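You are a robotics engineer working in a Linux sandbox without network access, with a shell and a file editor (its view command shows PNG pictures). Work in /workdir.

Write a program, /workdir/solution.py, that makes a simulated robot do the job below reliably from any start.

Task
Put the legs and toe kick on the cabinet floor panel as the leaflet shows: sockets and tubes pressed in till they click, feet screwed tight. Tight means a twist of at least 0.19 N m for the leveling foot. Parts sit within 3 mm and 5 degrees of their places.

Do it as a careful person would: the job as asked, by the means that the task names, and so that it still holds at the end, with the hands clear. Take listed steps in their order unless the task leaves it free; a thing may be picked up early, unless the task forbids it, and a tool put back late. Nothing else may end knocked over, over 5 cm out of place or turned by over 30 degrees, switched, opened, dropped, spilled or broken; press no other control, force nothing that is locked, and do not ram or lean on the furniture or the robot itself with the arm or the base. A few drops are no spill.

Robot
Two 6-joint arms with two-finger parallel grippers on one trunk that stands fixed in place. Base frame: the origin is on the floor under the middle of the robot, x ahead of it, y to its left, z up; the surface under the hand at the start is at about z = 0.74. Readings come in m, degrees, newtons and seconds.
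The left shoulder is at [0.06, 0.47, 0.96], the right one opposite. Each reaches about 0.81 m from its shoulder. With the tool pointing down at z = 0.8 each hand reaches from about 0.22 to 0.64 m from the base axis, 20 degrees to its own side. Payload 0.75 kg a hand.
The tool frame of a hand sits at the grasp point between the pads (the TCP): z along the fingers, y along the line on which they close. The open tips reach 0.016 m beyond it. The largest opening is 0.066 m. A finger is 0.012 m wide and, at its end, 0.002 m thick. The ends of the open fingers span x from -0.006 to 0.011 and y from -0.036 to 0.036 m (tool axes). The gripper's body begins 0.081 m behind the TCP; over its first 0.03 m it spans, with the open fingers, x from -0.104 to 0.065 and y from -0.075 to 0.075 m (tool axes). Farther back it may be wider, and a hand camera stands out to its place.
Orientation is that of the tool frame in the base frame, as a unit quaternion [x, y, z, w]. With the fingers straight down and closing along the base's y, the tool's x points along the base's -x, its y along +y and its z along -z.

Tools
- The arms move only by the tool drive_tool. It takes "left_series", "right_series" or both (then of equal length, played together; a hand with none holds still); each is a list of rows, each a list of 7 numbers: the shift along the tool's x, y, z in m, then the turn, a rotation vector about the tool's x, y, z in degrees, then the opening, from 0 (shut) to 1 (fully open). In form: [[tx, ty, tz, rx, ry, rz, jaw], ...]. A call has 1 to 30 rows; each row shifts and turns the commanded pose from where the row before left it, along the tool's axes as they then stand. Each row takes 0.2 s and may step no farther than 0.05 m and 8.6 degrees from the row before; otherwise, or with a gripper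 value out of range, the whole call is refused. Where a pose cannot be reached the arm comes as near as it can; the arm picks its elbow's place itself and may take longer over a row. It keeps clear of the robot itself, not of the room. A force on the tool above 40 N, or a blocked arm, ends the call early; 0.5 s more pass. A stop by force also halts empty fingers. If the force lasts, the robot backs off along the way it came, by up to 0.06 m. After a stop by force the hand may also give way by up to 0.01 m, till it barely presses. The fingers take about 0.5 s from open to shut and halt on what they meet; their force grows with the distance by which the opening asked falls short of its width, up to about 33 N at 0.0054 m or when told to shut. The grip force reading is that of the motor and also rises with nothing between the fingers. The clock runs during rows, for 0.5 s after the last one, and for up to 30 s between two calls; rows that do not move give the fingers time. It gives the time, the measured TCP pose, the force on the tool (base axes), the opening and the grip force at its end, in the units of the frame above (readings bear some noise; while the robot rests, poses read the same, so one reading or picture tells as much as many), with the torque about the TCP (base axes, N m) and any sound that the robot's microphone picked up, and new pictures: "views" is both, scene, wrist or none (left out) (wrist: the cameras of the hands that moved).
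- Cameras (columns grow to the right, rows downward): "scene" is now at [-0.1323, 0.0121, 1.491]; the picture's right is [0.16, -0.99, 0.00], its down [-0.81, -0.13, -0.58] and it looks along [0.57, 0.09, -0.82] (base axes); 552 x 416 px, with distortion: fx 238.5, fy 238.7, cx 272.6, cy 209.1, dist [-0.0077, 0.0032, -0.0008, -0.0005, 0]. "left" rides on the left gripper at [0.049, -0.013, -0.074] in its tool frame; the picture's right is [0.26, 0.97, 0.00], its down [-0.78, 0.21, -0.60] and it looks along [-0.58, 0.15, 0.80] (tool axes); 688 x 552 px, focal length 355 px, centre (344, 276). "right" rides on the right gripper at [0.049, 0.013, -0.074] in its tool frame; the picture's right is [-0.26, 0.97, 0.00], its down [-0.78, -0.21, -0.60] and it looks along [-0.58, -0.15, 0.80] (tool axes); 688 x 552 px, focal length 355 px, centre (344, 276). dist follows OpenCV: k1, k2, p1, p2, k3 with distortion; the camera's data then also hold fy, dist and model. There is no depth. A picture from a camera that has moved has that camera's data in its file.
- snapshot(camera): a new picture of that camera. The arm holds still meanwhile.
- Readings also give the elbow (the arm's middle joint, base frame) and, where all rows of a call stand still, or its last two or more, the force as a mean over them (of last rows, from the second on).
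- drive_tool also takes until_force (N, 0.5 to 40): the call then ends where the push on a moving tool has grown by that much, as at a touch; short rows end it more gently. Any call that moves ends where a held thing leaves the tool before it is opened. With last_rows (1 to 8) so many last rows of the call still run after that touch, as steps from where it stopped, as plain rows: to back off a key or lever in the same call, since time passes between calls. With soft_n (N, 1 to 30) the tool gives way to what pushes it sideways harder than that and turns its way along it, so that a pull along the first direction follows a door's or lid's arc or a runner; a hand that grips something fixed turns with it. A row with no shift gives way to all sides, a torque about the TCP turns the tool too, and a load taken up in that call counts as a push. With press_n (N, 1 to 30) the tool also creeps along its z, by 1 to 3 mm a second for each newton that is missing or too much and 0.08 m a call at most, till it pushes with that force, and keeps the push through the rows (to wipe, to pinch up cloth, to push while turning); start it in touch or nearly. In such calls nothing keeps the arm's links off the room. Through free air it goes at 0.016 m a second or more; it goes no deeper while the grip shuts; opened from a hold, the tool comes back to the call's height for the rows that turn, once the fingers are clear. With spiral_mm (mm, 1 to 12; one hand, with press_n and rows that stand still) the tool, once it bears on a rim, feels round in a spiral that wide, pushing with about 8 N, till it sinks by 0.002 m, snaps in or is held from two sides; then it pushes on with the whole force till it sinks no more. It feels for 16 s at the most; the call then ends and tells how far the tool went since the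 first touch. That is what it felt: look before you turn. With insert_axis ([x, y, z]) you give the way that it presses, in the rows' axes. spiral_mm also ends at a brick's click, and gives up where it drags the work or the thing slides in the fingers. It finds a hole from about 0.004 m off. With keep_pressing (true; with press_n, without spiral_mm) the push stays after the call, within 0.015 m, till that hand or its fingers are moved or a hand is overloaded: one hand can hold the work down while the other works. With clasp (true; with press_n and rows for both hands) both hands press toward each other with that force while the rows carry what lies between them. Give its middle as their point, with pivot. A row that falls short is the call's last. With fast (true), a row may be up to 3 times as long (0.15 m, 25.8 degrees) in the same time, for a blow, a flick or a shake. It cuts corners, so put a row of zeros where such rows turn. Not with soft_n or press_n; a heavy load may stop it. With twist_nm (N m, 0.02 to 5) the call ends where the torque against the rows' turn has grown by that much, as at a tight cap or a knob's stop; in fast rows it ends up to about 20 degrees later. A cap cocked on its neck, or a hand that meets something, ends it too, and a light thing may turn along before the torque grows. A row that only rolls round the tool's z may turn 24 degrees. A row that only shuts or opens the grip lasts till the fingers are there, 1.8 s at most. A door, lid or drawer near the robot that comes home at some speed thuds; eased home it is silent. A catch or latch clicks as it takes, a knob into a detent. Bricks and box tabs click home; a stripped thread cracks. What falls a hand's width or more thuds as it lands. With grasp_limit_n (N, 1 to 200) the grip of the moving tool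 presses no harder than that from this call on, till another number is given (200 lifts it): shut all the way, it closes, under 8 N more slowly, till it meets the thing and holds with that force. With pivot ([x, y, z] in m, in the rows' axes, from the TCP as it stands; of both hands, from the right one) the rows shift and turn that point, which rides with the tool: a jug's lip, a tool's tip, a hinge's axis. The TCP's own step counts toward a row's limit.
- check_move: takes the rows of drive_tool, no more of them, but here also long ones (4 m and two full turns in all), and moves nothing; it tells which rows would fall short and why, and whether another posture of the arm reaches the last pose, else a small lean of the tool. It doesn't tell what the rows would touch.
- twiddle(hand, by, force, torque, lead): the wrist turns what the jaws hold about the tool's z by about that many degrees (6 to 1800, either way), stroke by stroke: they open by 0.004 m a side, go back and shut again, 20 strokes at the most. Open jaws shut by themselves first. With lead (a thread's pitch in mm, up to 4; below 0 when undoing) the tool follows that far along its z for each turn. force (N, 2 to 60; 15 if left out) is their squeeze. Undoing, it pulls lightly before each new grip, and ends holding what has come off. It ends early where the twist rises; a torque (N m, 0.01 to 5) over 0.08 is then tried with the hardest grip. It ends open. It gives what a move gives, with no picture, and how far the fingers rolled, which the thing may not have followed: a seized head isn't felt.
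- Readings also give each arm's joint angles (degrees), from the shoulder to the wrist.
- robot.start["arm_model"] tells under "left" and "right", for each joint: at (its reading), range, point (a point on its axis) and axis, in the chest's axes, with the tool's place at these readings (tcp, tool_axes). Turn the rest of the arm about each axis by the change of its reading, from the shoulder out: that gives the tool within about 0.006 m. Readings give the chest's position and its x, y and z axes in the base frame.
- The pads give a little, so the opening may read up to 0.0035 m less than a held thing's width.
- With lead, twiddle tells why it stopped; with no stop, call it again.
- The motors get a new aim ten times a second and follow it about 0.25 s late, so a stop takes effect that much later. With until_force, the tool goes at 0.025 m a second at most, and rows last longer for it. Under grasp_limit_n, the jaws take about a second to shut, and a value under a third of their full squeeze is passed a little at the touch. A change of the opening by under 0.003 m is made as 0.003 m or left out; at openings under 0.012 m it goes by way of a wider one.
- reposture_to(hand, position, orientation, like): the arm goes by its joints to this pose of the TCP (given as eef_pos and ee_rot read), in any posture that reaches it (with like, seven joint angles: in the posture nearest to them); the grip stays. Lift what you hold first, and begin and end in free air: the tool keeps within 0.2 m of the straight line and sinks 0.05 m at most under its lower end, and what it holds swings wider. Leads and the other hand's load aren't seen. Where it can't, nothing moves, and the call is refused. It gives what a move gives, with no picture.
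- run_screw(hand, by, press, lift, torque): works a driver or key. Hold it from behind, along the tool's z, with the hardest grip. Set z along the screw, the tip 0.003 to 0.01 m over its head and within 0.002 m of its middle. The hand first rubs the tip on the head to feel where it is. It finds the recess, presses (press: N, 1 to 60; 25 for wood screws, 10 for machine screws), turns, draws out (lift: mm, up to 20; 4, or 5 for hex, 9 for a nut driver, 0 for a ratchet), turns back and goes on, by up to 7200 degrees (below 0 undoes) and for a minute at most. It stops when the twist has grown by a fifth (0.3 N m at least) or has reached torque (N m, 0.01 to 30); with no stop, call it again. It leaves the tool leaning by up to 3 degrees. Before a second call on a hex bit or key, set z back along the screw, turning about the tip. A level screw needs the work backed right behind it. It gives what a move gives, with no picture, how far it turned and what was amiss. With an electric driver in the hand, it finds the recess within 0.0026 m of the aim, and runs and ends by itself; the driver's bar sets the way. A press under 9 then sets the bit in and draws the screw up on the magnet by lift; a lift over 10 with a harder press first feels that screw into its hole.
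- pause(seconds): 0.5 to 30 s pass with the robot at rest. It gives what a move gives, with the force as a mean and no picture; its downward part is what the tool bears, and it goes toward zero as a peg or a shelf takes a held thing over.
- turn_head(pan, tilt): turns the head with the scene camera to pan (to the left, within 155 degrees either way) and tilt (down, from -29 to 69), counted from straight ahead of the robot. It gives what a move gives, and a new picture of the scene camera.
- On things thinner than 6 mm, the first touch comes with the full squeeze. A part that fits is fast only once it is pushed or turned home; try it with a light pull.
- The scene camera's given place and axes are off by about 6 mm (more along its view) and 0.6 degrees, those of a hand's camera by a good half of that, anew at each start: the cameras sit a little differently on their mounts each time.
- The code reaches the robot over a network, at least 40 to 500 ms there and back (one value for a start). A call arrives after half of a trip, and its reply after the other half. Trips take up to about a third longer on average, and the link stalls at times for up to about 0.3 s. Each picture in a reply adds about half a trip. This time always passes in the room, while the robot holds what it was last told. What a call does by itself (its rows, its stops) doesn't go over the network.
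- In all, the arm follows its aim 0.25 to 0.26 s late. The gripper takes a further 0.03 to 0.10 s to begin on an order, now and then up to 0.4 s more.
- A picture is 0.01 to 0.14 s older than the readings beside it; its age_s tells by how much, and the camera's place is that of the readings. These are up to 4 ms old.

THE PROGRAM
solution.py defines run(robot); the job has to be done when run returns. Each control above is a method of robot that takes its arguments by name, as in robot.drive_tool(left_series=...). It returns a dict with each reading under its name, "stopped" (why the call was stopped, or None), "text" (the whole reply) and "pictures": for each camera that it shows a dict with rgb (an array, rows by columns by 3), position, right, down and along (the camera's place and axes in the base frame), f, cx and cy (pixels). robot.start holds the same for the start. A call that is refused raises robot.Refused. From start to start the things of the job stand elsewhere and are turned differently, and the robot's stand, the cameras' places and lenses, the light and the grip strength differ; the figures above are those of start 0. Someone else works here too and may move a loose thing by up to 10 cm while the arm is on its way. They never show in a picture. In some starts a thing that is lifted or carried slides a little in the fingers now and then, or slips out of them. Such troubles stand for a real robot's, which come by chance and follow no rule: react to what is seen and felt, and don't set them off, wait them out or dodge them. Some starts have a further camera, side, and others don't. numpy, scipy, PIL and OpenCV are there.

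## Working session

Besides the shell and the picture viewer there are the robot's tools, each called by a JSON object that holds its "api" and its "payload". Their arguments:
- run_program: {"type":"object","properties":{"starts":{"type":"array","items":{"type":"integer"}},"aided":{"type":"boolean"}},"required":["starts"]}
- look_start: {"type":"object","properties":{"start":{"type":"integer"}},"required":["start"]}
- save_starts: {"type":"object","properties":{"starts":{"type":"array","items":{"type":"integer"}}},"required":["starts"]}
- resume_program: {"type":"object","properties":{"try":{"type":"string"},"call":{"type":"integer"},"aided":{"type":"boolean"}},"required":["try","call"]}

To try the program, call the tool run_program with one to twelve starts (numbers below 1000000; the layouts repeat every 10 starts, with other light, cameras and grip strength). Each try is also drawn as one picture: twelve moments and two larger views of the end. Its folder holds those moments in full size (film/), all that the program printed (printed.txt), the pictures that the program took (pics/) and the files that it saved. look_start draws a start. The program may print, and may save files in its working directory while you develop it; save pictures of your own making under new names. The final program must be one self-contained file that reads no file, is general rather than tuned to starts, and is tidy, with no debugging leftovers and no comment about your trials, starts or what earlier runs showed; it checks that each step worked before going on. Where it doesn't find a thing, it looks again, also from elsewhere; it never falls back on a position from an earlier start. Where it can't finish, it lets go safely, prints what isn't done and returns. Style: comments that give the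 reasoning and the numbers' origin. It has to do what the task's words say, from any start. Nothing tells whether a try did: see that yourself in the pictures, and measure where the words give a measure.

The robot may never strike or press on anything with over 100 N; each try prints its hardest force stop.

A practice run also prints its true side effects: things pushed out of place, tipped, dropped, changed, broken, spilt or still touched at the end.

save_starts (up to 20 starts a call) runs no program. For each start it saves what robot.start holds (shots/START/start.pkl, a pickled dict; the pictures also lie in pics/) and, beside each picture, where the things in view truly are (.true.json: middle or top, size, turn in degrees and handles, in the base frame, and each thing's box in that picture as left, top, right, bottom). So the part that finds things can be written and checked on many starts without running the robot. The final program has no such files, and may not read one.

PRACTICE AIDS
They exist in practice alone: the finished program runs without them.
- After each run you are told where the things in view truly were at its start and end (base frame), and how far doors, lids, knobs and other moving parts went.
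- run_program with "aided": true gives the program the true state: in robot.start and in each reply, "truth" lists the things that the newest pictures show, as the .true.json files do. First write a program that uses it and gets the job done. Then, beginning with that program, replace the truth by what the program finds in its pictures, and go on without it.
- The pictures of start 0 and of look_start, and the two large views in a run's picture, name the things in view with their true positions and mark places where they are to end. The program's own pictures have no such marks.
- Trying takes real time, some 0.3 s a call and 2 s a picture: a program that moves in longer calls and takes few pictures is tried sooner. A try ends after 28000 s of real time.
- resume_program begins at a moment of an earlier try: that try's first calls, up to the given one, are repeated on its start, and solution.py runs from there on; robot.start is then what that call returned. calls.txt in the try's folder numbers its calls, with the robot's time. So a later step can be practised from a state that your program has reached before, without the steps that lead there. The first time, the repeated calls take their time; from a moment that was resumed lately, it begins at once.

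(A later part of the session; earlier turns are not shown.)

```bash
cd /workdir; cat src/40_arm.py src/50_world.py
```

```text
# ---------------------------------------------------------------------------
# Moving an arm
# ---------------------------------------------------------------------------

OPEN = 0.066
TIP = 0.016             # the fingertips' reach beyond the TCP
PAD_X = 0.003           # the middle of the pads along the tool's x
# A finger's sections in the tool's frame, from pictures: z, least and most x, thickness (mm).
FINGER = np.array([(16, -1, 7, 2), (0, -6, 13, 7), (-30, -16, 23, 19), (-48, -21, 31, 22),
                   (-62, -21, 27, 25), (-81, -16, 20, 28)]) * MM

# The servos, from the commands, readings and forces of test moves. A joint stays
# PLAY degrees short of its command, sinks by SAG degrees at a full lever, and
# pushes with STIFFNESS N m for each degree that it is held back.
PLAY = np.array([0.18, 0.55, 0.38, 0.1, 0.08, 0.28])
SAG = np.array([0, 0.75, 0.45, 0.5, 0.55, 0])
STIFFNESS = np.array([1.0, 3.8, 3.7, 0.75, 1.4, 0.47])

# How well one picture of the panel fixes the camera (m, degrees).
SIGHTING_SPREAD = np.array([0.0004] * 3 + [0.07] * 3)


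def finger_corners(gap, sections=FINGER):
    """Indexed by finger, section and corner."""
    return np.array([[[(x, side * (gap / 2 + y), z) for x in (low, high) for y in (0, thickness)]
                      for z, low, high, thickness in sections] for side in (-1, 1)])


class Link:
    """The robot, with its newest readings and what it has heard."""

    def __init__(self, robot):
        self.robot = robot
        self.readings = dict(robot.start)
        self.heard = ""

    def call(self, control, **arguments):
        reply = getattr(self.robot, control)(**arguments)
        self.readings.update(reply)
        self.heard += f" {reply.get('heard', '')}"
        return reply


class Arm(Kinematics):
    def __init__(self, side, link):
        super().__init__(side, link.readings)
        self.link = link
        self.opening = OPEN
        self.load = None        # the held thing, posed in the tool's frame
        self.rebase(self.read_pose(link.readings))

    def rebase(self, aim):
        self.aim = aim              # the commanded pose, as the robot reckons it
        self.play = np.zeros(6)     # where each joint stands within its friction band

    @property
    def here(self):
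        return self.tool_at(self.link.readings)

    @property
    def q(self):
        q = self.solve(self.read_pose(self.link.readings))
        return q if np.isfinite(q).all() else self.read_joints(self.link.readings)

    @property
    def gap(self):
        return self.link.readings[self.side + "_finger_gap"]

    @property
    def force(self):
        return np.array(self.link.readings[self.side + "_ft_force"])

    @property
    def held(self):
        return self.load.moved(self.here)

    def command(self, joints, rest=1, **options):
        """Play a series of commanded joint angles. Returns why it stopped early, or None."""
        aims = np.concatenate([[self.aim], self.links(np.reshape(joints, (-1, 6)))[2]])
        aims = np.concatenate([aims, np.repeat(aims[-1:], rest, 0)])
        for change in np.nan_to_num(np.diff(self.solve(aims), axis=0)):
            self.play = np.clip(self.play + change, -PLAY, PLAY)
        rows = [[*map(float, step), self.opening / OPEN] for step in np.round(to_step(inv(aims[:-1]) @ aims[1:]), 7)]
        for first in range(0, len(rows), 30):
            reply = self.link.call("drive_tool", **{self.side + "_series": rows[first:first + 30]}, **options)
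            if reply["stopped"] or "press_n" in options:
                self.rebase(self.read_pose(reply))
                return reply["stopped"]
        self.aim = aims[-1]
        return None

    def _rows(self, corners, stride):
        """Straight lines in the joints' space, cut into rows of at most `stride` m and 8 degrees."""
        path = []
        for a, b in zip(corners[:-1], corners[1:]):
            rough = self.links(np.linspace(a, b, 21))[2]
            steps = to_step(inv(rough[:-1]) @ rough[1:])
            count = 20 * max(norm(steps[:, :3]).max() / stride, norm(steps[:, 3:]).max() / 7.5)
            path += list(np.linspace(a, b, int(count) + 2)[1:])

    def _commanded(self):
        joints = self.solve(self.aim)
        return joints if np.isfinite(joints).all() else self.q

    def move(self, waypoints, stride=0.04, exact=False, **options):
        """Bring the joints' readings through the waypoints, allowing for sag and friction.

        With `exact`, the present difference from the servo model is carried along."""
        corners = np.array([self.q, *waypoints])
        start = self._commanded()
        offset = np.clip(start - self.q + SAG * self.levers(self.q) - self.play, -1, 1) * exact
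        commands, play = [start], self.play
        for a, b in zip(corners[:-1], corners[1:]):
            play = np.where(np.abs(b - a) > 0.03, np.sign(b - a) * PLAY, play)
            # The friction band is crossed first, so that all joints set off together.
            commands += [q + offset - SAG * self.levers(q) + play for q in (a + 0.02 * (b - a), b)]
        return self.command(self._rows(np.array([commands[0], *commands[2::2]]) if stride > 0.02 else np.array(commands),
                                       stride), **options)

    def slide(self, T, stride=0.012, **options):
        """Move the tool in a straight line to T."""
        here = self.here
        step = to_step(inv(here) @ T)
        shares = np.linspace(0, 1, int(max(norm(step[:3]) / 0.03, norm(step[3:]) / 10)) + 2)
        path = self.joints(here @ from_step(shares[:, None] * step))
        if not np.all(self.slack(path) > -8):
            return "out of reach"
        return self.move(path[1:] - path[0] + self.q, stride, **options)

    def settle(self, T, tolerance=0.0008, tries=3):
        """Slide to T, and correct until the readings agree."""
        for _ in range(tries):
            stopped = self.slide(T, exact=True)
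            miss = to_step(inv(T) @ self.here)
            if stopped or (norm(miss[:3]) < tolerance and norm(miss[3:]) < 0.6):
                return stopped
        return None

    def push(self, force, torque=(0, 0, 0), rest=2):
        """Lean on what the tool touches with this force (base axes).

        Sending the tool straight on would push sideways as well, because the
        arm is stiffer in some directions than in others."""
        q = self.q
        bend = self.jacobian(q).T @ np.array([*force, *torque]) / STIFFNESS
        target = q - SAG * self.levers(q) + bend + np.clip(bend, -PLAY, PLAY)
        return self.command(self._rows(np.array([self._commanded(), target]), 0.005), rest=rest)

    def grip(self, opening, rest=2, **options):
        self.opening = min(opening, OPEN)
        return self.command([], rest=rest, **options)

    def look(self):
        picture = self.link.call("snapshot", camera=self.side)["pictures"][self.side]
        view = View(picture, self.here @ self.camera())
        hidden = view.hidden.astype(np.uint8)
        for finger in view.project(apply(self.here, finger_corners(self.gap)[:, :-1])):
            for pair in zip(finger[:-1], finger[1:]):
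                cv2.fillConvexPoly(hidden, cv2.convexHull(np.concatenate(pair).clip(-9999, 9999).astype(np.int32)), 1)
        view.hidden = cv2.dilate(hidden, np.ones((9, 9))) > 0
        return view

    def calibrate(self, sightings):
        """Fit the errors to pairs of a reply and the camera's true pose."""
        q = np.array([self.read_joints(reply) for reply, _ in sightings])
        fine = at(np.array([self.read_pose(reply) for reply, _ in sightings])) @ inv(at(self.links(q)[2]))
        truth = inv(np.array([pose for _, pose in sightings]))

        def residuals(x):
            self.errors = x * self.SPREAD
            misses = to_step(truth @ fine @ self.tool(q) @ self.camera()) / SIGHTING_SPREAD
            return np.concatenate([misses.ravel() / np.sqrt(1 + (misses.ravel() / 4) ** 2) ** 0.5, x])

        x = least_squares(residuals, self.errors / self.SPREAD, method="lm").x
        return np.abs(residuals(x)[:-21]).reshape(-1, 6).max(1)


# ---------------------------------------------------------------------------
# What stands where, and ways between the things
# ---------------------------------------------------------------------------

class Trouble(Exception):
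    """A step did not go as planned."""


@lru_cache
def hand_points(gap):
    """Points on a hand (tool's frame), and the room that each needs."""
    z = np.array([16, 11, 5, -2, -10, -20, -30, -40, -50, -65]) * MM
    sections = np.stack([np.interp(-z, -FINGER[:, 0], column) for column in FINGER.T], 1)
    corners = finger_corners(gap, sections)
    fingers = np.concatenate([corners, (corners[:, :, :2] + corners[:, :, 2:]) / 2], 2).reshape(-1, 3)
    rail = grid([-22, 0, 22], span(75, 25), [-81, -111])
    camera = grid([42, 63], [-25, 0, 25], [-72, -98])
    bracket = grid([-102, -78, -52], [-27, 0, 27], [-83, -108, -133])
    body = np.concatenate([rail, camera, bracket]) * MM
    wrist = np.outer([-0.135, -0.165, -0.2], UP)
    return (np.concatenate([fingers, body, wrist]),
            np.concatenate([0.001 + 0.05 * (TIP - fingers[:, 2]), [0.008] * len(body), [0.055] * len(wrist)]))


def distances(points, things):
    """From each point to the nearest of the things; at most 0.07 m."""
    flat = points.reshape(-1, 3)
    nearest = np.full(len(flat), 0.07)
    for thing in things:
        near = np.nonzero(norm(flat - thing.middle) < thing.kind.radius + 0.07)[0]
        local = apply(inv(thing.pose), flat[near])
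        for solid in thing.kind.bulk:
            nearest[near] = np.minimum(nearest[near], solid.distance(local))
    return nearest.reshape(points.shape[:-1])


def hand_room(T, gap, things):
    """The least spare room round a hand at each of the poses T."""
    points, needs = hand_points(round(gap, 3))
    return (distances(apply(T, points), things) - needs).min(-1)


def table_room(T, gap):
    points, needs = hand_points(round(gap, 3))
    return (T[..., 2, :3] @ points.T - needs).min(-1) + T[..., 2, 3] - TABLE_Z


class World:
    def __init__(self):
        self.panel = None
        self.fitted = []        # parts in their places, posed in the panel's frame
        self.loose = []
        self.obstacles = []     # anything else that stands on the table
        self.table = None       # points of the table top that are safely inside its edge

    @property
    def assembly(self):
        return [self.panel] + [part.moved(self.panel.pose) for part in self.fitted]

    def known(self, *but):
        return self.assembly + [thing for thing in self.loose if thing not in but]

    def things(self, *but):
        return self.known(*but) + self.obstacles

    def room(self, arm, q):
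        """The least spare room round the arm and its load in each of the postures q."""
        things, T = self.things(), arm.tool(q)
        elbow, wrist, _ = arm.links(q)
        forearm = np.linspace(elbow[..., :3, 3], wrist[..., :3, 3], 7, axis=-2)
        gap = arm.load.kind.width if arm.load else arm.opening
        rooms = [hand_room(T, gap, things), table_room(T, gap), distances(forearm, things).min(-1) - 0.045]
        if arm.load:
            points = apply(T @ arm.load.pose, arm.load.kind.outline)
            rooms += [distances(points, things).min(-1), points[..., 2].min(-1) - TABLE_Z]
        return np.min(rooms, 0)

    def path(self, arm, goal):
        """Waypoints to the posture `goal`: the lowest arch that clears everything."""
        def raised(q, lift):
            T = arm.links(q)[2]
            inward = unit((arm.shoulder - T[:3, 3]) * [1, 1, 0])
            options = arm.solve(shift(*(lift * UP + np.outer([0, 0.1, 0.25, 0.5, 0.8], lift * inward)).T) @ T)
            return next((option for option in options if arm.slack(option) > min(arm.slack(q), 3) - 1), q)

        lifts = sorted(grid(*[[0, 0.03, 0.06, 0.1, 0.15, 0.22]] * 2), key=lambda pair: pair.sum() + pair.max())
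        ends = self.room(arm, np.array([arm.q, goal]))
        for first, last in lifts:
            corners = [arm.q] + [raised(q, lift) for q, lift in ((arm.q, first), (goal, last)) if lift] + [goal]
            path = arm._rows(np.array(corners), 0.012)
            # The arm cuts corners by about a centimetre; only the ends may be tighter.
            way = np.cumsum(norm(np.diff(arm.links(np.array([arm.q, *path]))[2][:, :3, 3], axis=0)))
            wanted = np.minimum(0.015, np.minimum(ends[0] + 0.15 * way, ends[1] + 0.15 * (way[-1] - way)) - 0.002)
            if np.all(self.room(arm, path) > wanted):
                return corners[1:]
        return None
```

```bash
cd /workdir; cat src/70_plan.py src/80_job.py
```

```text
# ---------------------------------------------------------------------------
# Choosing grasps, and stopovers where one grasp won't do
# ---------------------------------------------------------------------------

AZIMUTHS = np.arange(0, 360, 15)
BACK_OFF = 0.06         # a hand looks at a part from this far before it takes it
STOPOVER = 4.0          # the cost of setting a part down and taking it again


def grasp(azimuth, lean, height, lead):
    """The tool in a part's frame. The pads straddle its axis, at `height` and `lead` behind the tips."""
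    return turn("z", azimuth) @ shift(z=height) @ turn("y", lean) @ DOWN @ shift(x=-PAD_X, z=lead - TIP)


@lru_cache
def grasps(kind):
    """All grasps of a kind and their costs: the first index is the azimuth, the second the style."""
    lean, height, lead, cost = np.array([(lean, *hold) for lean in span(170, 10) for hold in kind.holds]).T
    poses = grasp(AZIMUTHS[:, None], lean, height * MM, lead * MM)
    clear = hand_room(poses, kind.width + 0.006, [Thing(kind, np.eye(4))]) > -0.001
    return poses, np.where(clear, cost, np.inf)


def effort(arm, T):
    """The cost of working at the poses T: low with the fingers down and the joints far from their ends."""
    q = arm.joints(T)
    slack = arm.slack(q)
    cost = ((angle(T[..., :3, 2], -UP) / 35) ** 2 + np.maximum(20 - slack, 0) ** 2 / 100
            + (q[..., 3] / 90) ** 2 + (q[..., 5] / 200) ** 2)
    return np.where(slack > 0, cost, np.inf)


def access(T, width, things):
    """The cost of getting the fingers to the poses T between the things, and the opening for it.

    They pass 8 mm from the part on each side, or 4 mm where it is crowded."""
    way = T @ shift(z=-np.linspace(0, BACK_OFF, 3))[:, None]
    openings = np.minimum(width + np.array([0.016, 0.008]), OPEN)
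    room = np.array([hand_room(way, opening, things).min(0) for opening in openings])
    costs = np.where(room > 0, np.maximum(0.008 - room, 0) / 0.004, np.inf) + [[0], [1.5]]
    return costs.min(0), openings[costs.argmin(0)]


def possible(kind, pose):
    """The costs of the grasps in which the hand stays above the table."""
    poses, costs = grasps(kind)
    T = pose @ poses
    return np.where((T[..., 2, 2] < 0) & (table_room(T, kind.width) > 0), costs, np.inf)


def rate(arm, kind, pose, rise, things):
    """The cost of each grasp of a part at `pose`, if it also has to be held `rise` higher."""
    T, costs = pose @ grasps(kind)[0], possible(kind, pose)
    live = np.isfinite(costs)
    reached = arm.slack(arm.joints(np.array([shift(z=rise) @ T[live], T[live] @ shift(z=-BACK_OFF)]))).min(0) > 0
    costs[live] += np.where(reached, effort(arm, T[live]), np.inf)
    live = np.isfinite(costs)
    if live.any():
        costs[live] += access(T[live], kind.width, things)[0]
    return costs


@dataclass
class Carry:
    """One arm takes a part with one grasp to one place."""
    cost: float
    arm: Arm
    part: Thing
    hold: np.ndarray        # the tool in the part's frame
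    place: np.ndarray
    final: bool


def free_spots(world, count=30):
    """Level places on the table or the panel that are clear of everything, spread over the middle."""
    points = world.table.copy()
    inset = np.min([0.13, 0.19] - np.abs(apply(inv(world.panel.pose), points)[:, :2]), 1)
    points[:, 2] = np.where(inset > 0, PANEL_Z, TABLE_Z)
    points = points[(np.abs(inset) > 0.055) & (distances(points + 0.015 * UP, world.things()[1:]) > 0.062)]
    spots = []
    # Both arms reach best near the robot's middle line.
    for point in points[np.argsort(norm(points[:, :2] - [0.3, world.panel.middle[1] / 3]))]:
        if len(spots) < count and all(norm(point - spot) > 0.035 for spot in spots):
            spots.append(point)
    return np.array(spots)


def stopovers(world, arms, kind):
    """Poses in which a part could be set down, and for each arm the least effort of each style of grasp there."""
    spots = shift(*free_spots(world).T)
    places, efforts = [], {arm: [] for arm in arms}
    for lean in kind.rests:
        for yaw in range(0, 360, 45) if lean % 180 else [0]:
            lie = turn("z", yaw) @ kind.rest(turn("y", lean))
            places += list(spots @ lie)
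            allowed = possible(kind, shift(z=TABLE_Z) @ lie)
            live = np.isfinite(allowed)
            for arm in arms:
                costs = np.repeat(allowed[None], len(spots), 0)
                costs[:, live] += effort(arm, shift(z=0.02) @ spots[:, None] @ lie @ grasps(kind)[0][live])
                efforts[arm] += list(costs.min(1))
    return places, {arm: np.array(costs) for arm, costs in efforts.items()}


def plan_carry(world, arms, parts, goal, rise):
    """The first carry of the cheapest way to bring one of `parts` to the pose `goal`, or None."""
    kind = parts[0].kind
    holds = grasps(kind)[0]
    take = {(arm, part): rate(arm, kind, part.pose, 0.02, world.things(part)) for arm in arms for part in parts}
    # Fitting is the harder half of a carry, so its effort counts twice.
    give = {arm: 2 * rate(arm, kind, goal, rise, world.things(*parts)) for arm in arms}
    best = Carry(np.inf, None, None, None, None, True)
    for (arm, part), costs in take.items():
        for spin in range(0, 360, kind.symmetry or 15):
            total = costs + np.roll(give[arm], -spin // 15, 0)
            if total.min() < best.cost:
                best = Carry(total.min(), arm, part, holds.reshape(-1, 4, 4)[total.argmin()],
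                             goal @ turn("z", spin), True)
    if best.cost < STOPOVER + 2:
        return best

    # Shortest paths over one or two stopovers. At each, the part may be turned about its axis at will.
    places, stay = stopovers(world, arms, kind)
    onward = np.min([(stay[arm] + give[arm].min(0)).min(1) for arm in arms], 0)
    twice = np.min([(stay[arm] + (stay[arm] + onward[:, None]).min(0)).min(1) for arm in arms], 0)
    onward = np.minimum(onward, twice + STOPOVER) + STOPOVER
    checked = {}
    while True:
        totals = {(arm, part): (costs.min(0) + stay[arm]).min(1) + onward for (arm, part), costs in take.items()}
        arm, part = min(totals, key=lambda pair: totals[pair].min())
        index = totals[arm, part].argmin()
        if totals[arm, part][index] >= best.cost:
            return best if best.arm else None
        if (arm, index) in checked:
            break
        checked[arm, index] = rate(arm, kind, places[index], 0.03, world.things())
        stay[arm][index] = checked[arm, index].min(0)
    style = (take[arm, part].min(0) + stay[arm][index]).argmin()
    first, second = take[arm, part][:, style].argmin(), checked[arm, index][:, style].argmin()
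    return Carry(totals[arm, part][index], arm, part, holds[first, style],
                 places[index] @ turn("z", AZIMUTHS[second] - AZIMUTHS[first]), False)


# ---------------------------------------------------------------------------
# The job
# ---------------------------------------------------------------------------

@dataclass
class Joint:
    """How a part goes on a leg: heights of its origin over the panel (m)."""
    entry: float        # where it meets its seat's rim
    home: float


JOINTS = {SOCKET: Joint(0.0, -0.011), TUBE: Joint(0.028, 0.004), CLIP: Joint(0.089, 0.028), FOOT: Joint(0.089, 0.069)}
HOVER = 0.025


def trace(*words):
    """Stands in for the development log."""


def steps(half, step, yaws=(0,)):
    """Level shifts and turns, as steps of a frame."""
    x, y, yaw = grid(span(half, step), span(half, step), yaws).T
    return np.stack([x, y, 0 * x, 0 * x, 0 * x, yaw], 1)


class Job:
    def __init__(self, robot):
        self.link = Link(robot)
        self.arms = [Arm(side, self.link) for side in ("left", "right")]
        self.world = World()

    # -- Getting about

    def parking(self, arm):
        """Folded, high, and swung outward so that the head sees the whole table."""
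        return np.array([55 * np.sign(arm.shoulder[1]), -25, 105, 0, 90, 0])

    def park_at_start(self):
        for arm in self.arms:
            q = self.parking(arm)
            T = arm.links(q)[2]
            self.link.call("reposture_to", hand=arm.side, position=T[:3, 3].tolist(),
                           orientation=Rotation.from_matrix(T[:3, :3]).as_quat().tolist(),
                           like=np.insert(q * arm.signs, 2, 0).tolist())
            arm.rebase(T)

    def park(self, arm):
        if np.abs(arm.q - self.parking(arm)).max() > 5:
            self.travel(arm, self.parking(arm), alone=False)

    def travel(self, arm, q, alone=True):
        for other in self.arms:
            if alone and other is not arm:
                self.park(other)
        way = self.world.path(arm, q) if arm.slack(q) > -3 else None
        if way is None:
            raise Trouble(f"the {arm.side} arm has no free way")
        self.check(arm.move(way))

    def check(self, stopped):
        if stopped:
            raise Trouble(stopped)

    # -- Handling a part

    def take(self, arm, part, hold):
        world, kind = self.world, part.kind
        arm.opening = access((part.pose @ hold)[None], kind.width, world.things(part))[1][0]
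        self.travel(arm, arm.joints(part.pose @ hold @ shift(z=-BACK_OFF)))
        view = arm.look()
        seen = search([view], [part], world.known(part), shift(*part.middle), [0.004, 0.004, 0.002, 0.3, 0.3, 4],
                      steps(0.008, 0.001), blur=2)
        trace("take", kind.name, view, part, seen)
        part.pose = seen.move @ part.pose
        T = part.pose @ hold
        self.check(arm.slide(T @ shift(z=-0.012), exact=True) or arm.settle(T, 0.0015, 2))
        trace("at grasp", mm(inv(T) @ arm.here), arm.force)
        arm.grip(0)
        if not -0.005 < arm.gap - kind.width < 0.002:
            raise Trouble(f"the fingers missed the {kind.name}")
        # The pads centre the part and lay its axis in their plane.
        pose = inv(arm.here) @ part.pose
        pads = shift(PAD_X, 0, 0.005)
        pose = pads @ from_step([0, 0, 0, *np.degrees(np.cross(pose[:3, 2], pose[:3, 2] * [1, 0, 1]))]) @ inv(pads) @ pose
        pose[1, 3] = 0
        arm.load = Thing(kind, pose)
        world.loose.remove(part)
        self.check(arm.slide(shift(z=0.025) @ arm.here, 0.02, rest=0))

    def inspect(self, arm):
        """Look how the load sits in the fingers; it may have slid."""
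        view, part, tool = arm.look(), arm.held, arm.here
        frame = part.pose @ shift(z=apply(inv(arm.load.pose), np.array([[PAD_X, 0, 0.005]]))[0, 2])
        frame = frame @ turn("z", heading(tool[:3, 1] @ frame[:3, :3]) - 90)
        seen = fit([view], [part], self.world.known(), frame, [0.002, 0.0007, 0.003, 0.5, 2, 2], (10, 5, 2.5, 1.5))
        trace("held", part.kind.name, view, part, seen, frame)
        arm.load = part.moved(inv(tool) @ seen.move)
        return view

    def let_go(self, arm):
        part, T = arm.held, arm.here
        opening = access(T[None], part.kind.width, self.world.things())[1][0]
        arm.load = None
        arm.grip(opening)
        self.check(arm.slide(T @ shift(z=-BACK_OFF), 0.02))
        return part

    def set_down(self, arm, place):
        self.travel(arm, arm.joints(shift(z=0.03) @ place @ inv(arm.load.pose)))
        self.inspect(arm)
        T = place @ inv(arm.load.pose)
        self.check(arm.slide(shift(z=0.008) @ T, exact=True) or arm.slide(shift(z=-0.002) @ T, 0.005, exact=True))
        trace("down", mm(inv(place) @ arm.held.pose), arm.force)
        self.let_go(arm)
        self.world.loose.append(Thing(self.kind, place))

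    def enter(self, arm, goal):
        """Feel the held part into its seat at the pose `goal`. Returns the goal as seen."""
        world, joint = self.world, JOINTS[arm.load.kind]
        rim = shift(z=joint.entry - joint.home)
        self.travel(arm, arm.joints(shift(z=HOVER) @ rim @ goal @ inv(arm.load.pose)))
        view = self.inspect(arm)
        seen = fit([view], world.assembly, [arm.held, *world.loose], at(goal), [0.002, 0.002, 0.001, 0.15, 0.15, 0.3],
                   (6, 3, 2, 1.2))
        trace("seat", "", view, world.assembly, seen, at(goal))
        goal = seen.move @ goal
        T = rim @ goal @ inv(arm.load.pose)
        self.check(arm.slide(shift(z=0.011) @ T, exact=True) or arm.slide(shift(z=0.005) @ T, exact=True)
                   or arm.slide(shift(z=0.002) @ T, exact=True))
        trace("over", mm(inv(rim @ goal) @ arm.held.pose), arm.force)
        stopped = arm.command([], rest=5, press_n=8, spiral_mm=3, insert_axis=(-arm.here[2, :3]).tolist())
        trace("spiral", mm(inv(goal) @ arm.held.pose), arm.force, self.link.readings["time"], stopped)
        return goal

    def press_home(self, arm, goal):
        self.link.heard = ""
        for force in (10, 16, 22, 28, 33, 37):
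            stopped = arm.push(-force * UP)
            trace("push", force, mm(inv(goal) @ arm.held.pose), arm.force, self.link.heard, stopped)
            if "snap" in self.link.heard:
                break
        arm.push(0 * UP)
```

```bash
cd /workdir; cat tools/ex.sh dev/truth.py dev/ex_common.py dev/wrap.py dev/ex4.py tools/lib.py tools/jr.py
```

```text
#!/bin/bash
cd /workdir; cat src/[0-8]*.py dev/truth.py dev/ex_common.py "$1" dev/wrap.py > solution.py; python3 -m py_compile solution.py
KINDS={'socket':SOCKET,'tube':TUBE,'clip':CLIP,'foot':FOOT,'board':BOARD,'panel':PANEL}
def true_thing(t):
    k=KINDS[t['name'].split()[-1]];c=t['centre'];y=t['yaw']
    if k is PANEL: return Thing(k,shift(c[0],c[1],PANEL_Z)@turn('z',y+90))
    if k is TUBE and t['tilt']>45: R=turn('z',y+90)@turn('y',90)
    elif k is CLIP: R=turn('z',y+90)
    elif k is BOARD: R=turn('z',y+90)
    else: R=turn('z',y)
    return Thing(k,shift(c[0],c[1],t['foot_top_z'][0])@k.rest(R))
def true_world(layout):
    import json,glob
    T={}
    for st in (layout,layout+10):
      for f in glob.glob(f'/workdir/shots/{st}/pics/*.true.json'):
        for t in json.load(open(f))['things']:
            if not any(k[0]==t['name'] and np.hypot(k[1]-t['centre'][0],k[2]-t['centre'][1])<.02 for k in T): T[(t['name'],*t['centre'][:2])]=t
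    W=World();A=[true_thing(t) for t in T.values()];W.panel=[a for a in A if a.kind is PANEL][0];W.loose=[a for a in A if a.kind is not PANEL]
    W.obstacles=[Thing(Kind('leaflet',[Block((340,450),(130,540),(-18,270),WHITE)]),W.panel.pose)]
    W.table=grid(np.arange(.26,.8,.02),np.arange(-.35,.8,.02),[TABLE_Z]);return W
rng=np.random.default_rng(0)
def aim_at(W,A,target,dist,elev,az,spread=12,floor=.88):
    n=3000;el=elev+rng.normal(0,spread/2,n);a=az+rng.normal(0,spread,n);roll=rng.uniform(-180,180,n)
    ray=unit(np.array([0,0,.03])-A.camera()[:3,3]+[0.012,0,0]);F=np.eye(4);F[:3,:3]=Rotation.align_vectors([ray],[UP])[0].as_matrix();F[:3,3]=A.camera()[:3,3]
    T=shift(*target)@turn('z',a)@turn('y',90+el)@shift(z=-dist)@turn('z',roll)@inv(F)
    q=A.joints(T);cost=((el-elev)*2)**2+(a-az)**2*np.cos(np.radians(elev))**2+.01*np.abs(q[:,5])**2+.02*q[:,3]**2
    cost[(A.slack(q)<5)|~(table_room(T,.066)>floor-TABLE_Z)]=np.inf
    for i in np.argsort(cost)[:30]:
        if np.isfinite(cost[i]) and W.room(A,q[i][None])[0]>.015: return q[i]
def calib(J,A,n=7):
    panel=J.world.panel;S=[];base=heading(panel.middle-A.shoulder)
    for k,(el,az,d) in enumerate([(75,0,.3),(50,0,.33),(55,45,.33),(85,90,.3),(55,-45,.33),(65,-80,.3),(40,10,.36),(60,80,.3),(45,-30,.4),(45,30,.4)]):
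        q=aim_at(J.world,A,panel.middle,d,el,base+az,20)
        if q is None: continue
        J.travel(A,q);v=A.look();a=span(8,1);st=np.c_[np.zeros((len(a)**2*7,3)),grid(a,a,span(7.5,2.5))]
        f=search([v],[panel],[],v.pose,[.015]*3+[5]*3,st,4,4)
        if f.share>.55: S.append((dict(A.link.readings),inv(f.move)@v.pose));res=A.calibrate(S)
        if len(S)>=n: break
    P(A.side,'calib',len(S),res.round(1),A.errors[:6].round(1),A.errors[15:18]*1000)
def tell(J,*names):
    for t in J.link.readings.get('truth',[]):
        if any(n in t['name'] for n in names) and norm(np.array(t['centre'][:2])-J.world.panel.middle[:2])<.2: P('   truth',t['name'],t['centre'],t['yaw'],t['tilt'],t['foot_top_z'])


# ---- dev wrapper: logs every call ----
import pickle as _pk, traceback as _tb, time as _time, glob as _glob, io as _io
np.set_printoptions(precision=4,suppress=True,linewidth=200)
_OUT=open('out.txt','w');_N=[0];_T=[0.]
def P(*a): print(f'[{_N[0]} {_T[0]:.0f}s]',*a,file=_OUT,flush=True)
def mm(T): return (to_step(T)*[1000,1000,1000,1,1,1]).round(1)
def save(v,things,others=(),tag=''):
    im=(255*(np.clip(v.rgb[...,::-1],0,255)/255.)**.7).astype(np.uint8).copy();im[v.hidden]=im[v.hidden]*.85+[25,0,0]
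    if things:
        e=expected_edges(v,things,others,5);g=find_edges(v,e,1.2)
        for u,k in zip(v.project(e.points),g): cv2.circle(im,tuple((u*16).astype(int)),14,(0,255,0) if abs(k)<1.2 else (0,0,255),-1,cv2.LINE_AA,4)
    cv2.putText(im,f'{_N[0]} {tag}',(5,20),0,.7,(0,255,255),2);cv2.imwrite(f'd{_N[0]:04d}{tag}.jpg',im)
_JOB=[None]
def trace(*w):
    if len(w)>4 and isinstance(w[2],View):
        tag,name,v,th,f=w[:5];th=th if isinstance(th,list) else [th];F=w[5] if len(w)>5 else shift(*th[0].middle);J=_JOB[0]
        others=[t for t in J.world.known() if not any(t is x or (t.kind is x.kind and np.allclose(t.pose,x.pose)) for x in th)]+[a.held for a in J.arms if a.load and tag!='held']
        save(v,[t.moved(f.move) for t in th],others,tag);P(tag,name,'share %.2f n %d'%(f.share,f.found),mm(inv(F)@f.move@F),*w[6:])
    else: P(*w)
class _Pk(_pk.Pickler):
    def persistent_id(s,o):
        if isinstance(o,Kind) and globals().get(o.name.upper()) is o: return o.name.upper()
        if isinstance(o,Link): return 'link'
        if isinstance(o,(Job,World,Thing,Kind,Block,Ring,Arm)): return None
def _enc(o):
    if isinstance(o,Kind) and globals().get(o.name.upper()) is o: return ('@g',o.name.upper())
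    if isinstance(o,Link): return ('@link',)
    if type(o).__name__ in('Job','World','Thing','Kind','Block','Ring','Arm'): return ('@o',type(o).__name__,{k:_enc(v) for k,v in vars(o).items()})
    if isinstance(o,list): return [_enc(x) for x in o]
    return o
def _dec(o,link):
    if isinstance(o,list): return [_dec(x,link) for x in o]
    if isinstance(o,tuple) and len(o) and isinstance(o[0],str):
        if o[0]=='@g': return globals()[o[1]]
        if o[0]=='@link': return link
        if o[0]=='@o': x=object.__new__(globals()[o[1]]);vars(x).update({k:_dec(v,link) for k,v in o[2].items()});return x
    return o
def checkpoint(J): _pk.dump(_enc(J),open(f'state{_N[0]:04d}.pk','wb'));P('checkpoint')
def resumed(robot,run,call):
    d=sorted(_glob.glob(f'/workdir/runs/{run}*'))[0];link=Link(robot);J=_dec(_pk.load(open(f'{d}/state{call:04d}.pk','rb')),link);_JOB[0]=J;_N[0]=call
    for n,k,r in _calls(d,call): link.readings.update({a:b for a,b in r.items() if a!='pictures'})
    return J
def _calls(d,call):
    f=open(d+'/log.pk','rb')
    while True:
        try: n,k,r=_pk.load(f)
        except EOFError: return
        if r.get('N',0)>call: return
        yield n,k,r
class _Logged:
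    def __init__(s,robot):
        s._r=robot;s.start=robot.start;s.Refused=robot.Refused;s._f=open('log.pk','wb');s._put('start',{},robot.start)
    def _put(s,name,k,r):
        r=dict(r);r['N']=_N[0];_T[0]=r.get('time',_T[0]);r['pictures']={c:dict(p,rgb=cv2.imencode('.png',p['rgb'],[cv2.IMWRITE_PNG_COMPRESSION,1])[1]) for c,p in r.get('pictures',{}).items()}
        _pk.dump((name,k,r),s._f);s._f.flush()
    def __getattr__(s,name):
        def f(**k):
            _N[0]+=1
            try: r=getattr(s._r,name)(**k)
            except s.Refused as e:
                _N[0]-=1;P('REFUSED',name,e);raise
            s._put(name,k,r);return r
        return f
_run=run;_init=Job.__init__
def _new(s,robot): _init(s,robot);_JOB[0]=s
Job.__init__=_new
def run(robot):
    t=_time.time()
    try: _run(_Logged(robot))
    except Exception: P(_tb.format_exc());print('CRASH',_tb.format_exc()[-600:])
    P('real %.0f cpu %.0f'%(_time.time()-t,_time.process_time()))
def run(robot):
    J=Job(robot);J.world=W=true_world(4);J.park_at_start();P(J.arms[0].q,J.arms[1].q)
    for A in J.arms[::-1]: calib(J,A)
    for kind in(SOCKET,TUBE,CLIP):
        J.kind=kind;j=JOINTS[kind]
        for leg in ([2,3,0,1] if kind is not CLIP else [0,1]):
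            for k in range(4):
                checkpoint(J);goal=W.panel.pose@shift(*np.array(LEGS[leg])*MM,j.home)
                c=plan_carry(W,J.arms,[p for p in W.loose if p.kind is kind],goal,j.entry-j.home+HOVER);A=c.arm
                P('==',kind.name,leg,A.side,'cost %.1f'%c.cost,c.final,'tilts',angle((c.part.pose@c.hold)[:3,2],-UP).round(),angle((c.place@c.hold)[:3,2],-UP).round())
                J.take(A,c.part,c.hold)
                if not c.final: J.set_down(A,c.place);continue
                goal=J.enter(A,c.place)
                if kind is CLIP:
                    for i in range(2): P(A.slide(goal@inv(A.load.pose),.01),mm(inv(goal)@A.held.pose),A.force)
                else: J.press_home(A,goal)
                J.let_go(A);th=Thing(kind,goal);v=A.look();f=fit([v],[th],W.known(),goal,[.002,.002,.004,1,1,3],(8,4,2,1.2));trace('after','',v,th,f,goal)
                W.fitted.append(Thing(kind,inv(W.panel.pose)@c.place));tell(J,kind.name,'panel');break
    checkpoint(J)
import glob,pickle,sys,time
sys.path.insert(0,'/workdir/tools')
for _f in sorted(glob.glob('/workdir/src/[0-8]*.py')): exec(compile(open(_f).read(),_f,'exec'))
from mont import mont
np.set_printoptions(precision=4,suppress=True,linewidth=200)
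def draw(view,things,others=(),zoom=1,box=None,spacing=3):
    im=np.clip(view.rgb[...,::-1],0,255).astype(np.uint8).copy()
    im=(255*(im/255.)**.75).astype(np.uint8)
    im[view.hidden]=im[view.hidden]*.8+[40,0,0]
    e=expected_edges(view,things,others,spacing) if things else None
    if box=='auto':
        u=view.project(e.points);c=(u.min(0)+u.max(0))/2;r=np.ptp(u,axis=0).max()/2+12;box=[int(max(0,c[0]-r)),int(max(0,c[1]-r)),int(c[0]+r),int(c[1]+r)];zoom=zoom/(2*r)
    box=box or [0,0,im.shape[1],im.shape[0]]
    im=cv2.resize(im[box[1]:box[3],box[0]:box[2]],None,fx=zoom,fy=zoom,interpolation=cv2.INTER_CUBIC)
    if e is not None:
      g=find_edges(view,e,1.2)
      for u,k in zip(view.project(e.points),g):
        cv2.circle(im,tuple(((u-box[:2]+.5)*zoom*16-8).astype(int)),16 if zoom>1.5 else 10,(0,255,0) if abs(k)<.8 else (0,0,255),-1,cv2.LINE_AA,4)
    return im
def dims(make,x0,obs,sigma,iters=6,free=None,scales=(3,2,1.5,1.2,1.2,1.2)):
    """obs: list of [views, pose, others]; fits dims x (mm) and the poses jointly"""
    x=np.array(x0,float);n=len(x)
    for it in range(iters):
        A=np.eye(n)*.05;b=np.zeros(n);sc=scales[min(it,len(scales)-1)];tot=[0,0];K=make(x);Ks=[make(x+np.eye(n)[k]*1e-3) for k in range(n)]
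        for o in obs:
            th=Thing(K,o[1]);f=fit(o[0],[th],o[2],at(th.pose),sigma,(sc,));o[1]=f.move@o[1];th=Thing(K,o[1]);Js=[];gs=[];tot[0]+=f.found;tot[1]+=f.sought
            for v in o[0]:
                e=expected_edges(v,[th],o[2]);g=find_edges(v,e,sc);ok=~np.isnan(g)
                if not ok.any(): continue
                eye=apply(inv(th.pose),v.eye[None])[0];step=3*norm(th.middle-v.eye)/v.focal[0]
                allp=lambda K:apply(th.pose,np.concatenate([p for s in K.solids for p,a in s.edges(eye,step)]))
                P0=allp(K)
                from scipy.spatial import cKDTree
                idx=cKDTree(P0).query(e.points)[1];u=v.project(e.points);cols=[]
                for Kk in Ks:
                    P=allp(Kk);cols.append(np.sum((v.project(P[idx])-u)*e.normals,1)/1e-3 if len(P)==len(P0) else np.zeros(len(u)))
                for k in range(6):
                    d=np.eye(6)[k]*sigma[k]*1e-3;cols.append(np.sum((v.project(apply(at(th.pose)@from_step(d)@inv(at(th.pose)),e.points))-u)*e.normals,1)/1e-3)
                Js.append(np.stack(cols,1)[ok]);gs.append(g[ok])
            J=np.concatenate(Js);g=np.concatenate(gs);w=(1+(g/sc)**2)**-2
            H=J.T@(J*w[:,None]);H[n:,n:]+=np.eye(6);r=J.T@(g*w);S=H[:n,n:]@inv(H[n:,n:])
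            A+=H[:n,:n]-S@H[n:,:n];b+=r[:n]-S@r[n:]
        x+=np.linalg.solve(A,b)
    print('dims',x.round(2),'sd',np.sqrt(np.diag(inv(A))).round(2),'share %.2f'%(tot[0]/tot[1]));return x
def load(run):
    run=run if '/' in str(run) else sorted(glob.glob(f'/workdir/runs/{run}*'))[0]
    f=open(run+'/log.pk','rb');L=[]
    while True:
        try: L.append(pickle.load(f))
        except EOFError: return L
def pic(r,c): return dict(r['pictures'][c],rgb=cv2.imdecode(r['pictures'][c]['rgb'],1))
def scatter(x,y,title='',size=(480,360),line=False,im=None,lim=None,col=(200,0,0)):
    if im is None: im=np.full((size[1],size[0],3),255,np.uint8)
    x0,x1,y0,y1=lim or (np.nanmin(x),np.nanmax(x),np.nanmin(y),np.nanmax(y));p=lambda a,b:(int(20+(a-x0)/(x1-x0+1e-12)*(size[0]-40)),int(size[1]-20-(b-y0)/(y1-y0+1e-12)*(size[1]-50)))
    cv2.line(im,p(x0,0),p(x1,0),(200,)*3);cv2.line(im,p(0,y0),p(0,y1),(200,)*3)
    for a,b in zip(x,y):
        if np.isfinite(a+b): cv2.circle(im,p(a,b),2,col,-1)
    cv2.putText(im,f'{title} x {x0:.3g}..{x1:.3g} y {y0:.3g}..{y1:.3g}',(5,15),0,.5,0,1);return im
exec(open('tools/lib.py').read())
L=load(sys.argv[1]);side=sys.argv[2];show=set(eval(sys.argv[3]))
K=Kinematics(side,L[0][2]);aim=K.read_pose(L[0][2]);c0=q0=np.zeros(6)
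for n,(name,k,r) in enumerate(L):
    if name=='reposture_to' and k['hand']==side: aim=shift(*k['position']);aim[:3,:3]=Rotation.from_quat(k['orientation']).as_matrix()
    if name!='drive_tool' or side+'_series' not in k: continue
    for row in k[side+'_series']: aim=aim@from_step(row[:6])
    H=K.read_pose(r)
    if r['stopped'] or 'press_n' in k: aim=H
    c=K.solve(aim);q=K.solve(H)
    if r.get('N',n) in show: print(n,len(k[side+'_series']),'dc',(c-c0).round(2),'dq',(q-q0).round(2),'c-q+sag',(c-q+SAG*K.levers(q)).round(2))
    c0,q0=c,q
```

View /workdir/start0/pics/000_scene.png

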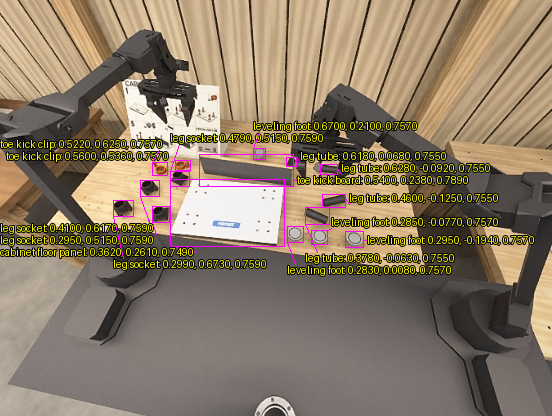

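```bash
cd /workdir; cat runs/008_start4/out.txt | cut -c1-200; ls runs/008_start4 | head -50; cat runs/008_start4/calls.txt | sed -n 30,60p | cut -c1-200
```

```text
[2 6s] [ 54.7872 -24.4631 105.271    0.0365  90.0054  -0.1914] [-54.8312 -24.2905 105.1559  -0.0703  89.7896   0.0428]
[17 48s] right calib 7 [1.7 0.6 0.4 2.  0.5 0.8 0.8] [-0.1  0.3 -0.3  1.5  1.6 -0.7] [ 2.3431  5.6012 -6.5341]
[33 81s] left calib 7 [1.5 0.5 0.4 0.4 0.3 0.7 0.7] [ 0.4  0.1  0.  -0.  -0.2 -0.7] [-1.5736  1.3287 -0.7889]
[33 81s] checkpoint
[33 81s] == socket 2 left cost 1.7 True tilts 10.0 10.0
[35 86s] take socket share 0.56 n 245 [-1.5  0.6 -1.2 -0.   0.   0.3]
[38 92s] at grasp [-1.3 -0.1 -0.8  0.2 -0.1 -0.1] [-4.   1.1  1.7]
[42 99s] held socket share 0.42 n 237 [ 0.3  0.7  1.3 -0.5 -0.8 -0. ]
[42 99s] seat  share 1.00 n 104 [-0.1  0.1  0.3  0.  -0.  -0. ]
[45 104s] over [-2.  -0.4  2.6  0.1  0.2  0.1] [ 2.5 -2.1 -1.1]
[46 122s] spiral [-7.9 -8.9 10.4 -1.7  1.9  1.4] [-2.5  4.2  9.1] 122.3 None
[47 124s] push 10 [-8.  -9.2 10.3 -1.9  2.1  1.1] [ 4.7 -2.9 15. ]   None
[48 126s] push 16 [-8.  -9.3 10.1 -2.   2.2  1. ] [ 4.6 -1.2 22.5]    None
[49 128s] push 22 [-8.  -9.3 10.1 -2.   2.3  1. ] [ 7.1 -4.1 28.9]     None
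[50 130s] push 28 [-8.  -9.4 10.1 -2.1  2.3  0.9] [ 6.8 -3.5 33.9]      None
[51 132s] push 33 [-8.  -9.3 10.  -2.   2.3  0.8] [ 1.7  0.3 39.3]       None
[52 133s] push 37 [-8.5 -9.2 10.3 -2.   2.4  0.8] [ 1.4 -1.4 -0.4]        stopped in row 3 (left hand): the force on the tool passed its limit at 42 N (the readings are from after the stop); the comma
[56 138s] after  share 0.09 n 18 [-0.6  0.4 -2.7  0.1  0.  -0. ]
[56 138s]    truth cabinet floor panel [0.419, 0.224, 0.749] -91.0 0 [0.74, 0.758]
[56 138s]    truth leg socket [0.505, 0.079, 0.777] 91.0 0 [0.758, 0.797]
[56 138s] checkpoint
[56 138s] == socket 3 left cost 1.0 True tilts 0.0 0.0
[58 143s] take socket share 0.60 n 215 [-0.9 -0.1  0.2  0.2  0.2  0.8]
[61 149s] at grasp [-0.3 -1.4  0.5  0.3 -0.4 -0.1] [ 3.3  0.8 -2.2]
[65 154s] held socket share 0.36 n 177 [-0.7  0.  -0.4  0.5 -1.   0.7]
[65 154s] seat  share 1.00 n 67 [-0.1 -0.1 -0.1 -0.  -0.   0.1]
[68 159s] over [-0.5  1.4  3.5  0.3  0.  -0.2] [-3.1 -0.2  1.5]
[69 177s] spiral [-2.2  0.3  2.2  0.1  0.7  0.5] [ 1.9 -0.4 10.8] 176.9 None
[70 179s] push 10 [-2.1  0.3  1.9  0.3  1.   0.6] [ 3.1 -0.8 14.9]   None
[71 180s] push 16 [-2.   0.5  0.4  0.3  1.2  0.6] [ 6.  -1.9 16.2]    None
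[72 182s] push 22 [-2.6  0.3 -0.9  0.4  1.6  0.7] [ 5.  -2.4 25.2]    snap None
[76 188s] after  share 0.52 n 178 [-1.7  0.4 -0.6 -0.4  0.2 -0.7]
[76 188s]    truth cabinet floor panel [0.419, 0.224, 0.749] -92.0 0 [0.74, 0.758]
[76 188s]    truth leg socket [0.505, 0.357, 0.767] 178.0 1 [0.747, 0.787]
[76 188s]    truth leg socket [0.506, 0.078, 0.777] 91.0 0 [0.758, 0.797]
[76 188s] checkpoint
[76 188s] == socket 0 left cost 1.0 True tilts 0.0 0.0
[78 193s] take socket share 0.62 n 263 [-2.7 -1.  -0.  -0.  -0.2  0.2]
[81 199s] at grasp [ 6.1  0.2  1.9  0.2  0.6 -0. ] [-2.1 -1.7  2.4]
[85 207s] held socket share 0.48 n 217 [ 2.7  0.2 -0.4 -0.2 -0.1  0.5]
[85 207s] seat  share 0.90 n 142 [ 0.2 -0.2  0.1  0.  -0.  -0.2]
[88 212s] over [-1.7 -1.2  3.1 -0.3  0.3  0.2] [ 1.  -0.4  1.7]
[89 222s] spiral [ 0.4  0.5  4.4 -0.9  1.3 -0.3] [ 1.7 -2.2  2.3] 221.9 stopped in row 5 (left hand): it sank and bears again, or is held from two sides; the commanded pose is now the measured one
[90 224s] push 10 [ 0.5  0.5  4.3 -0.9  1.3 -0.3] [ 1.  -2.   4.7]   None
[91 225s] push 16 [ 0.4  0.5  4.1 -1.1  1.3 -0.3] [ 1.  -2.1 12.2]    None
[92 227s] push 22 [ 0.5  0.7  0.7 -1.   1.3 -0.3] [ 3.2 -3.5 14.6]     None
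[93 229s] push 28 [ 0.5  0.3 -0.1 -1.1  1.3 -0.3] [ 2.5 -3.6 25.6]     snap None
[97 236s] after  share 0.43 n 144 [ 0.9  1.6  0.4  0.1  0.2 -0.2]
[97 236s]    truth cabinet floor panel [0.418, 0.224, 0.749] -92.0 0 [0.74, 0.758]
[97 236s]    truth leg socket [0.505, 0.356, 0.767] 178.0 1 [0.747, 0.787]
[97 236s]    truth leg socket [0.505, 0.078, 0.777] 91.0 0 [0.758, 0.797]
[97 236s]    truth leg socket [0.348, 0.091, 0.767] 88.0 1 [0.747, 0.787]
[97 236s] checkpoint
[97 236s] == socket 1 left cost 1.4 True tilts 0.0 0.0
[99 240s] take socket share 0.63 n 239 [-1.2 -1.2  0.   0.1  0.4  0.8]
[102 246s] at grasp [-3.  -2.4 -1.1  0.7 -0.6 -0.4] [-1.6  0.5 -3.4]
[106 251s] held socket share 0.40 n 203 [ 0.4  0.1 -0.4  0.5  0.   0.3]
[106 251s] seat  share 0.76 n 328 [ 0.7  0.1 -0.3 -0.  -0.  -0.3]
[109 256s] over [-0.3  0.3  2.7  0.2 -0.1  0.3] [ 3.8 -0.1 -3.9]
[110 265s] spiral [-1.7 -0.3  4.4  0.9  1.4 -0.1] [ 1.  -0.1  3.3] 265.4 stopped in row 5 (left hand): it sank and bears again, or is held from two sides; the commanded pose is now the measured one
[111 267s] push 10 [-1.7 -0.3  4.3  1.1  1.5 -0. ] [ 3.9 -1.   7.8]   None
[112 269s] push 16 [-1.6 -0.4  4.2  1.   1.4 -0. ] [ 4.5 -1.7 11.4]    None
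[113 270s] push 22 [-1.7 -0.2  3.   1.   1.6  0. ] [ 2.9 -0.7 16.4]     None
[114 272s] push 28 [-1.4 -0.3  0.2  0.9  1.4 -0.1] [ 5.7 -2.5 19. ]     snap None
[118 280s] after  share 0.48 n 160 [-0.1 -0.3  0.5 -0.7 -0.2  0. ]
[118 280s]    truth cabinet floor panel [0.418, 0.224, 0.749] -92.0 0 [0.74, 0.758]
[118 280s]    truth leg socket [0.357, 0.361, 0.767] 178.0 1 [0.747, 0.787]
[118 280s]    truth leg socket [0.505, 0.357, 0.767] 178.0 1 [0.747, 0.787]
[118 280s]    truth leg socket [0.504, 0.078, 0.777] 91.0 0 [0.758, 0.797]
[118 280s]    truth leg socket [0.348, 0.091, 0.767] 88.0 1 [0.747, 0.787]
[118 280s] checkpoint
[118 280s] == tube 2 left cost 8.1 True tilts 40.0 50.0
[120 286s] take tube share 0.06 n 15 [-8.1 -5.6  1.5  0.   0.  -0.4]
[122 291s] at grasp [-0.7 -0.1 -0.2 -0.1  0.1  0.2] [-2.3  4.6  2. ]
[123 292s] Traceback (most recent call last):
  File "solution.py", line 1243, in run
    try: _run(_Logged(robot))
         ~~~~^^^^^^^^^^^^^^^^
  File "solution.py", line 1164, in run
    J.take(A,c.part,c.hold)
    ~~~~~~^^^^^^^^^^^^^^^^^
  File "solution.py", line 1050, in take
    raise Trouble(f"the fingers missed the {kind.name}")
<run_path>.Trouble: the fingers missed the tube

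[123 292s] real 397 cpu 14
calls.txt
d0035take.jpg
d0042held.jpg
d0042seat.jpg
d0056after.jpg
d0058take.jpg
d0065held.jpg
d0065seat.jpg
d0076after.jpg
d0078take.jpg
d0085held.jpg
d0085seat.jpg
d0097after.jpg
d0099take.jpg
d0106held.jpg
d0106seat.jpg
d0118after.jpg
d0120take.jpg
film
film.png
log.pk
out.txt
pics
printed.txt
solution.py
state0033.pk
state0056.pk
state0076.pk
state0097.pk
state0118.pk
30 77.5 s drive_tool
31 77.8 s snapshot
32 81.2 s drive_tool
33 81.5 s snapshot
34 86.2 s drive_tool
35 86.5 s snapshot
36 89.4 s drive_tool
37 90.8 s drive_tool
38 92.3 s drive_tool
39 93.7 s drive_tool
40 95.1 s drive_tool
41 98.8 s drive_tool
42 99.1 s snapshot
43 101.0 s drive_tool
44 102.5 s drive_tool
45 103.9 s drive_tool
46 122.3 s drive_tool
47 124.3 s drive_tool
48 126.1 s drive_tool
49 127.9 s drive_tool
50 129.7 s drive_tool
51 131.5 s drive_tool
52 132.8 s drive_tool
53 134.8 s drive_tool
54 136.2 s drive_tool
55 138.4 s drive_tool
56 138.7 s snapshot
57 143.0 s drive_tool
58 143.3 s snapshot
59 146.3 s drive_tool
60 147.7 s drive_tool
```

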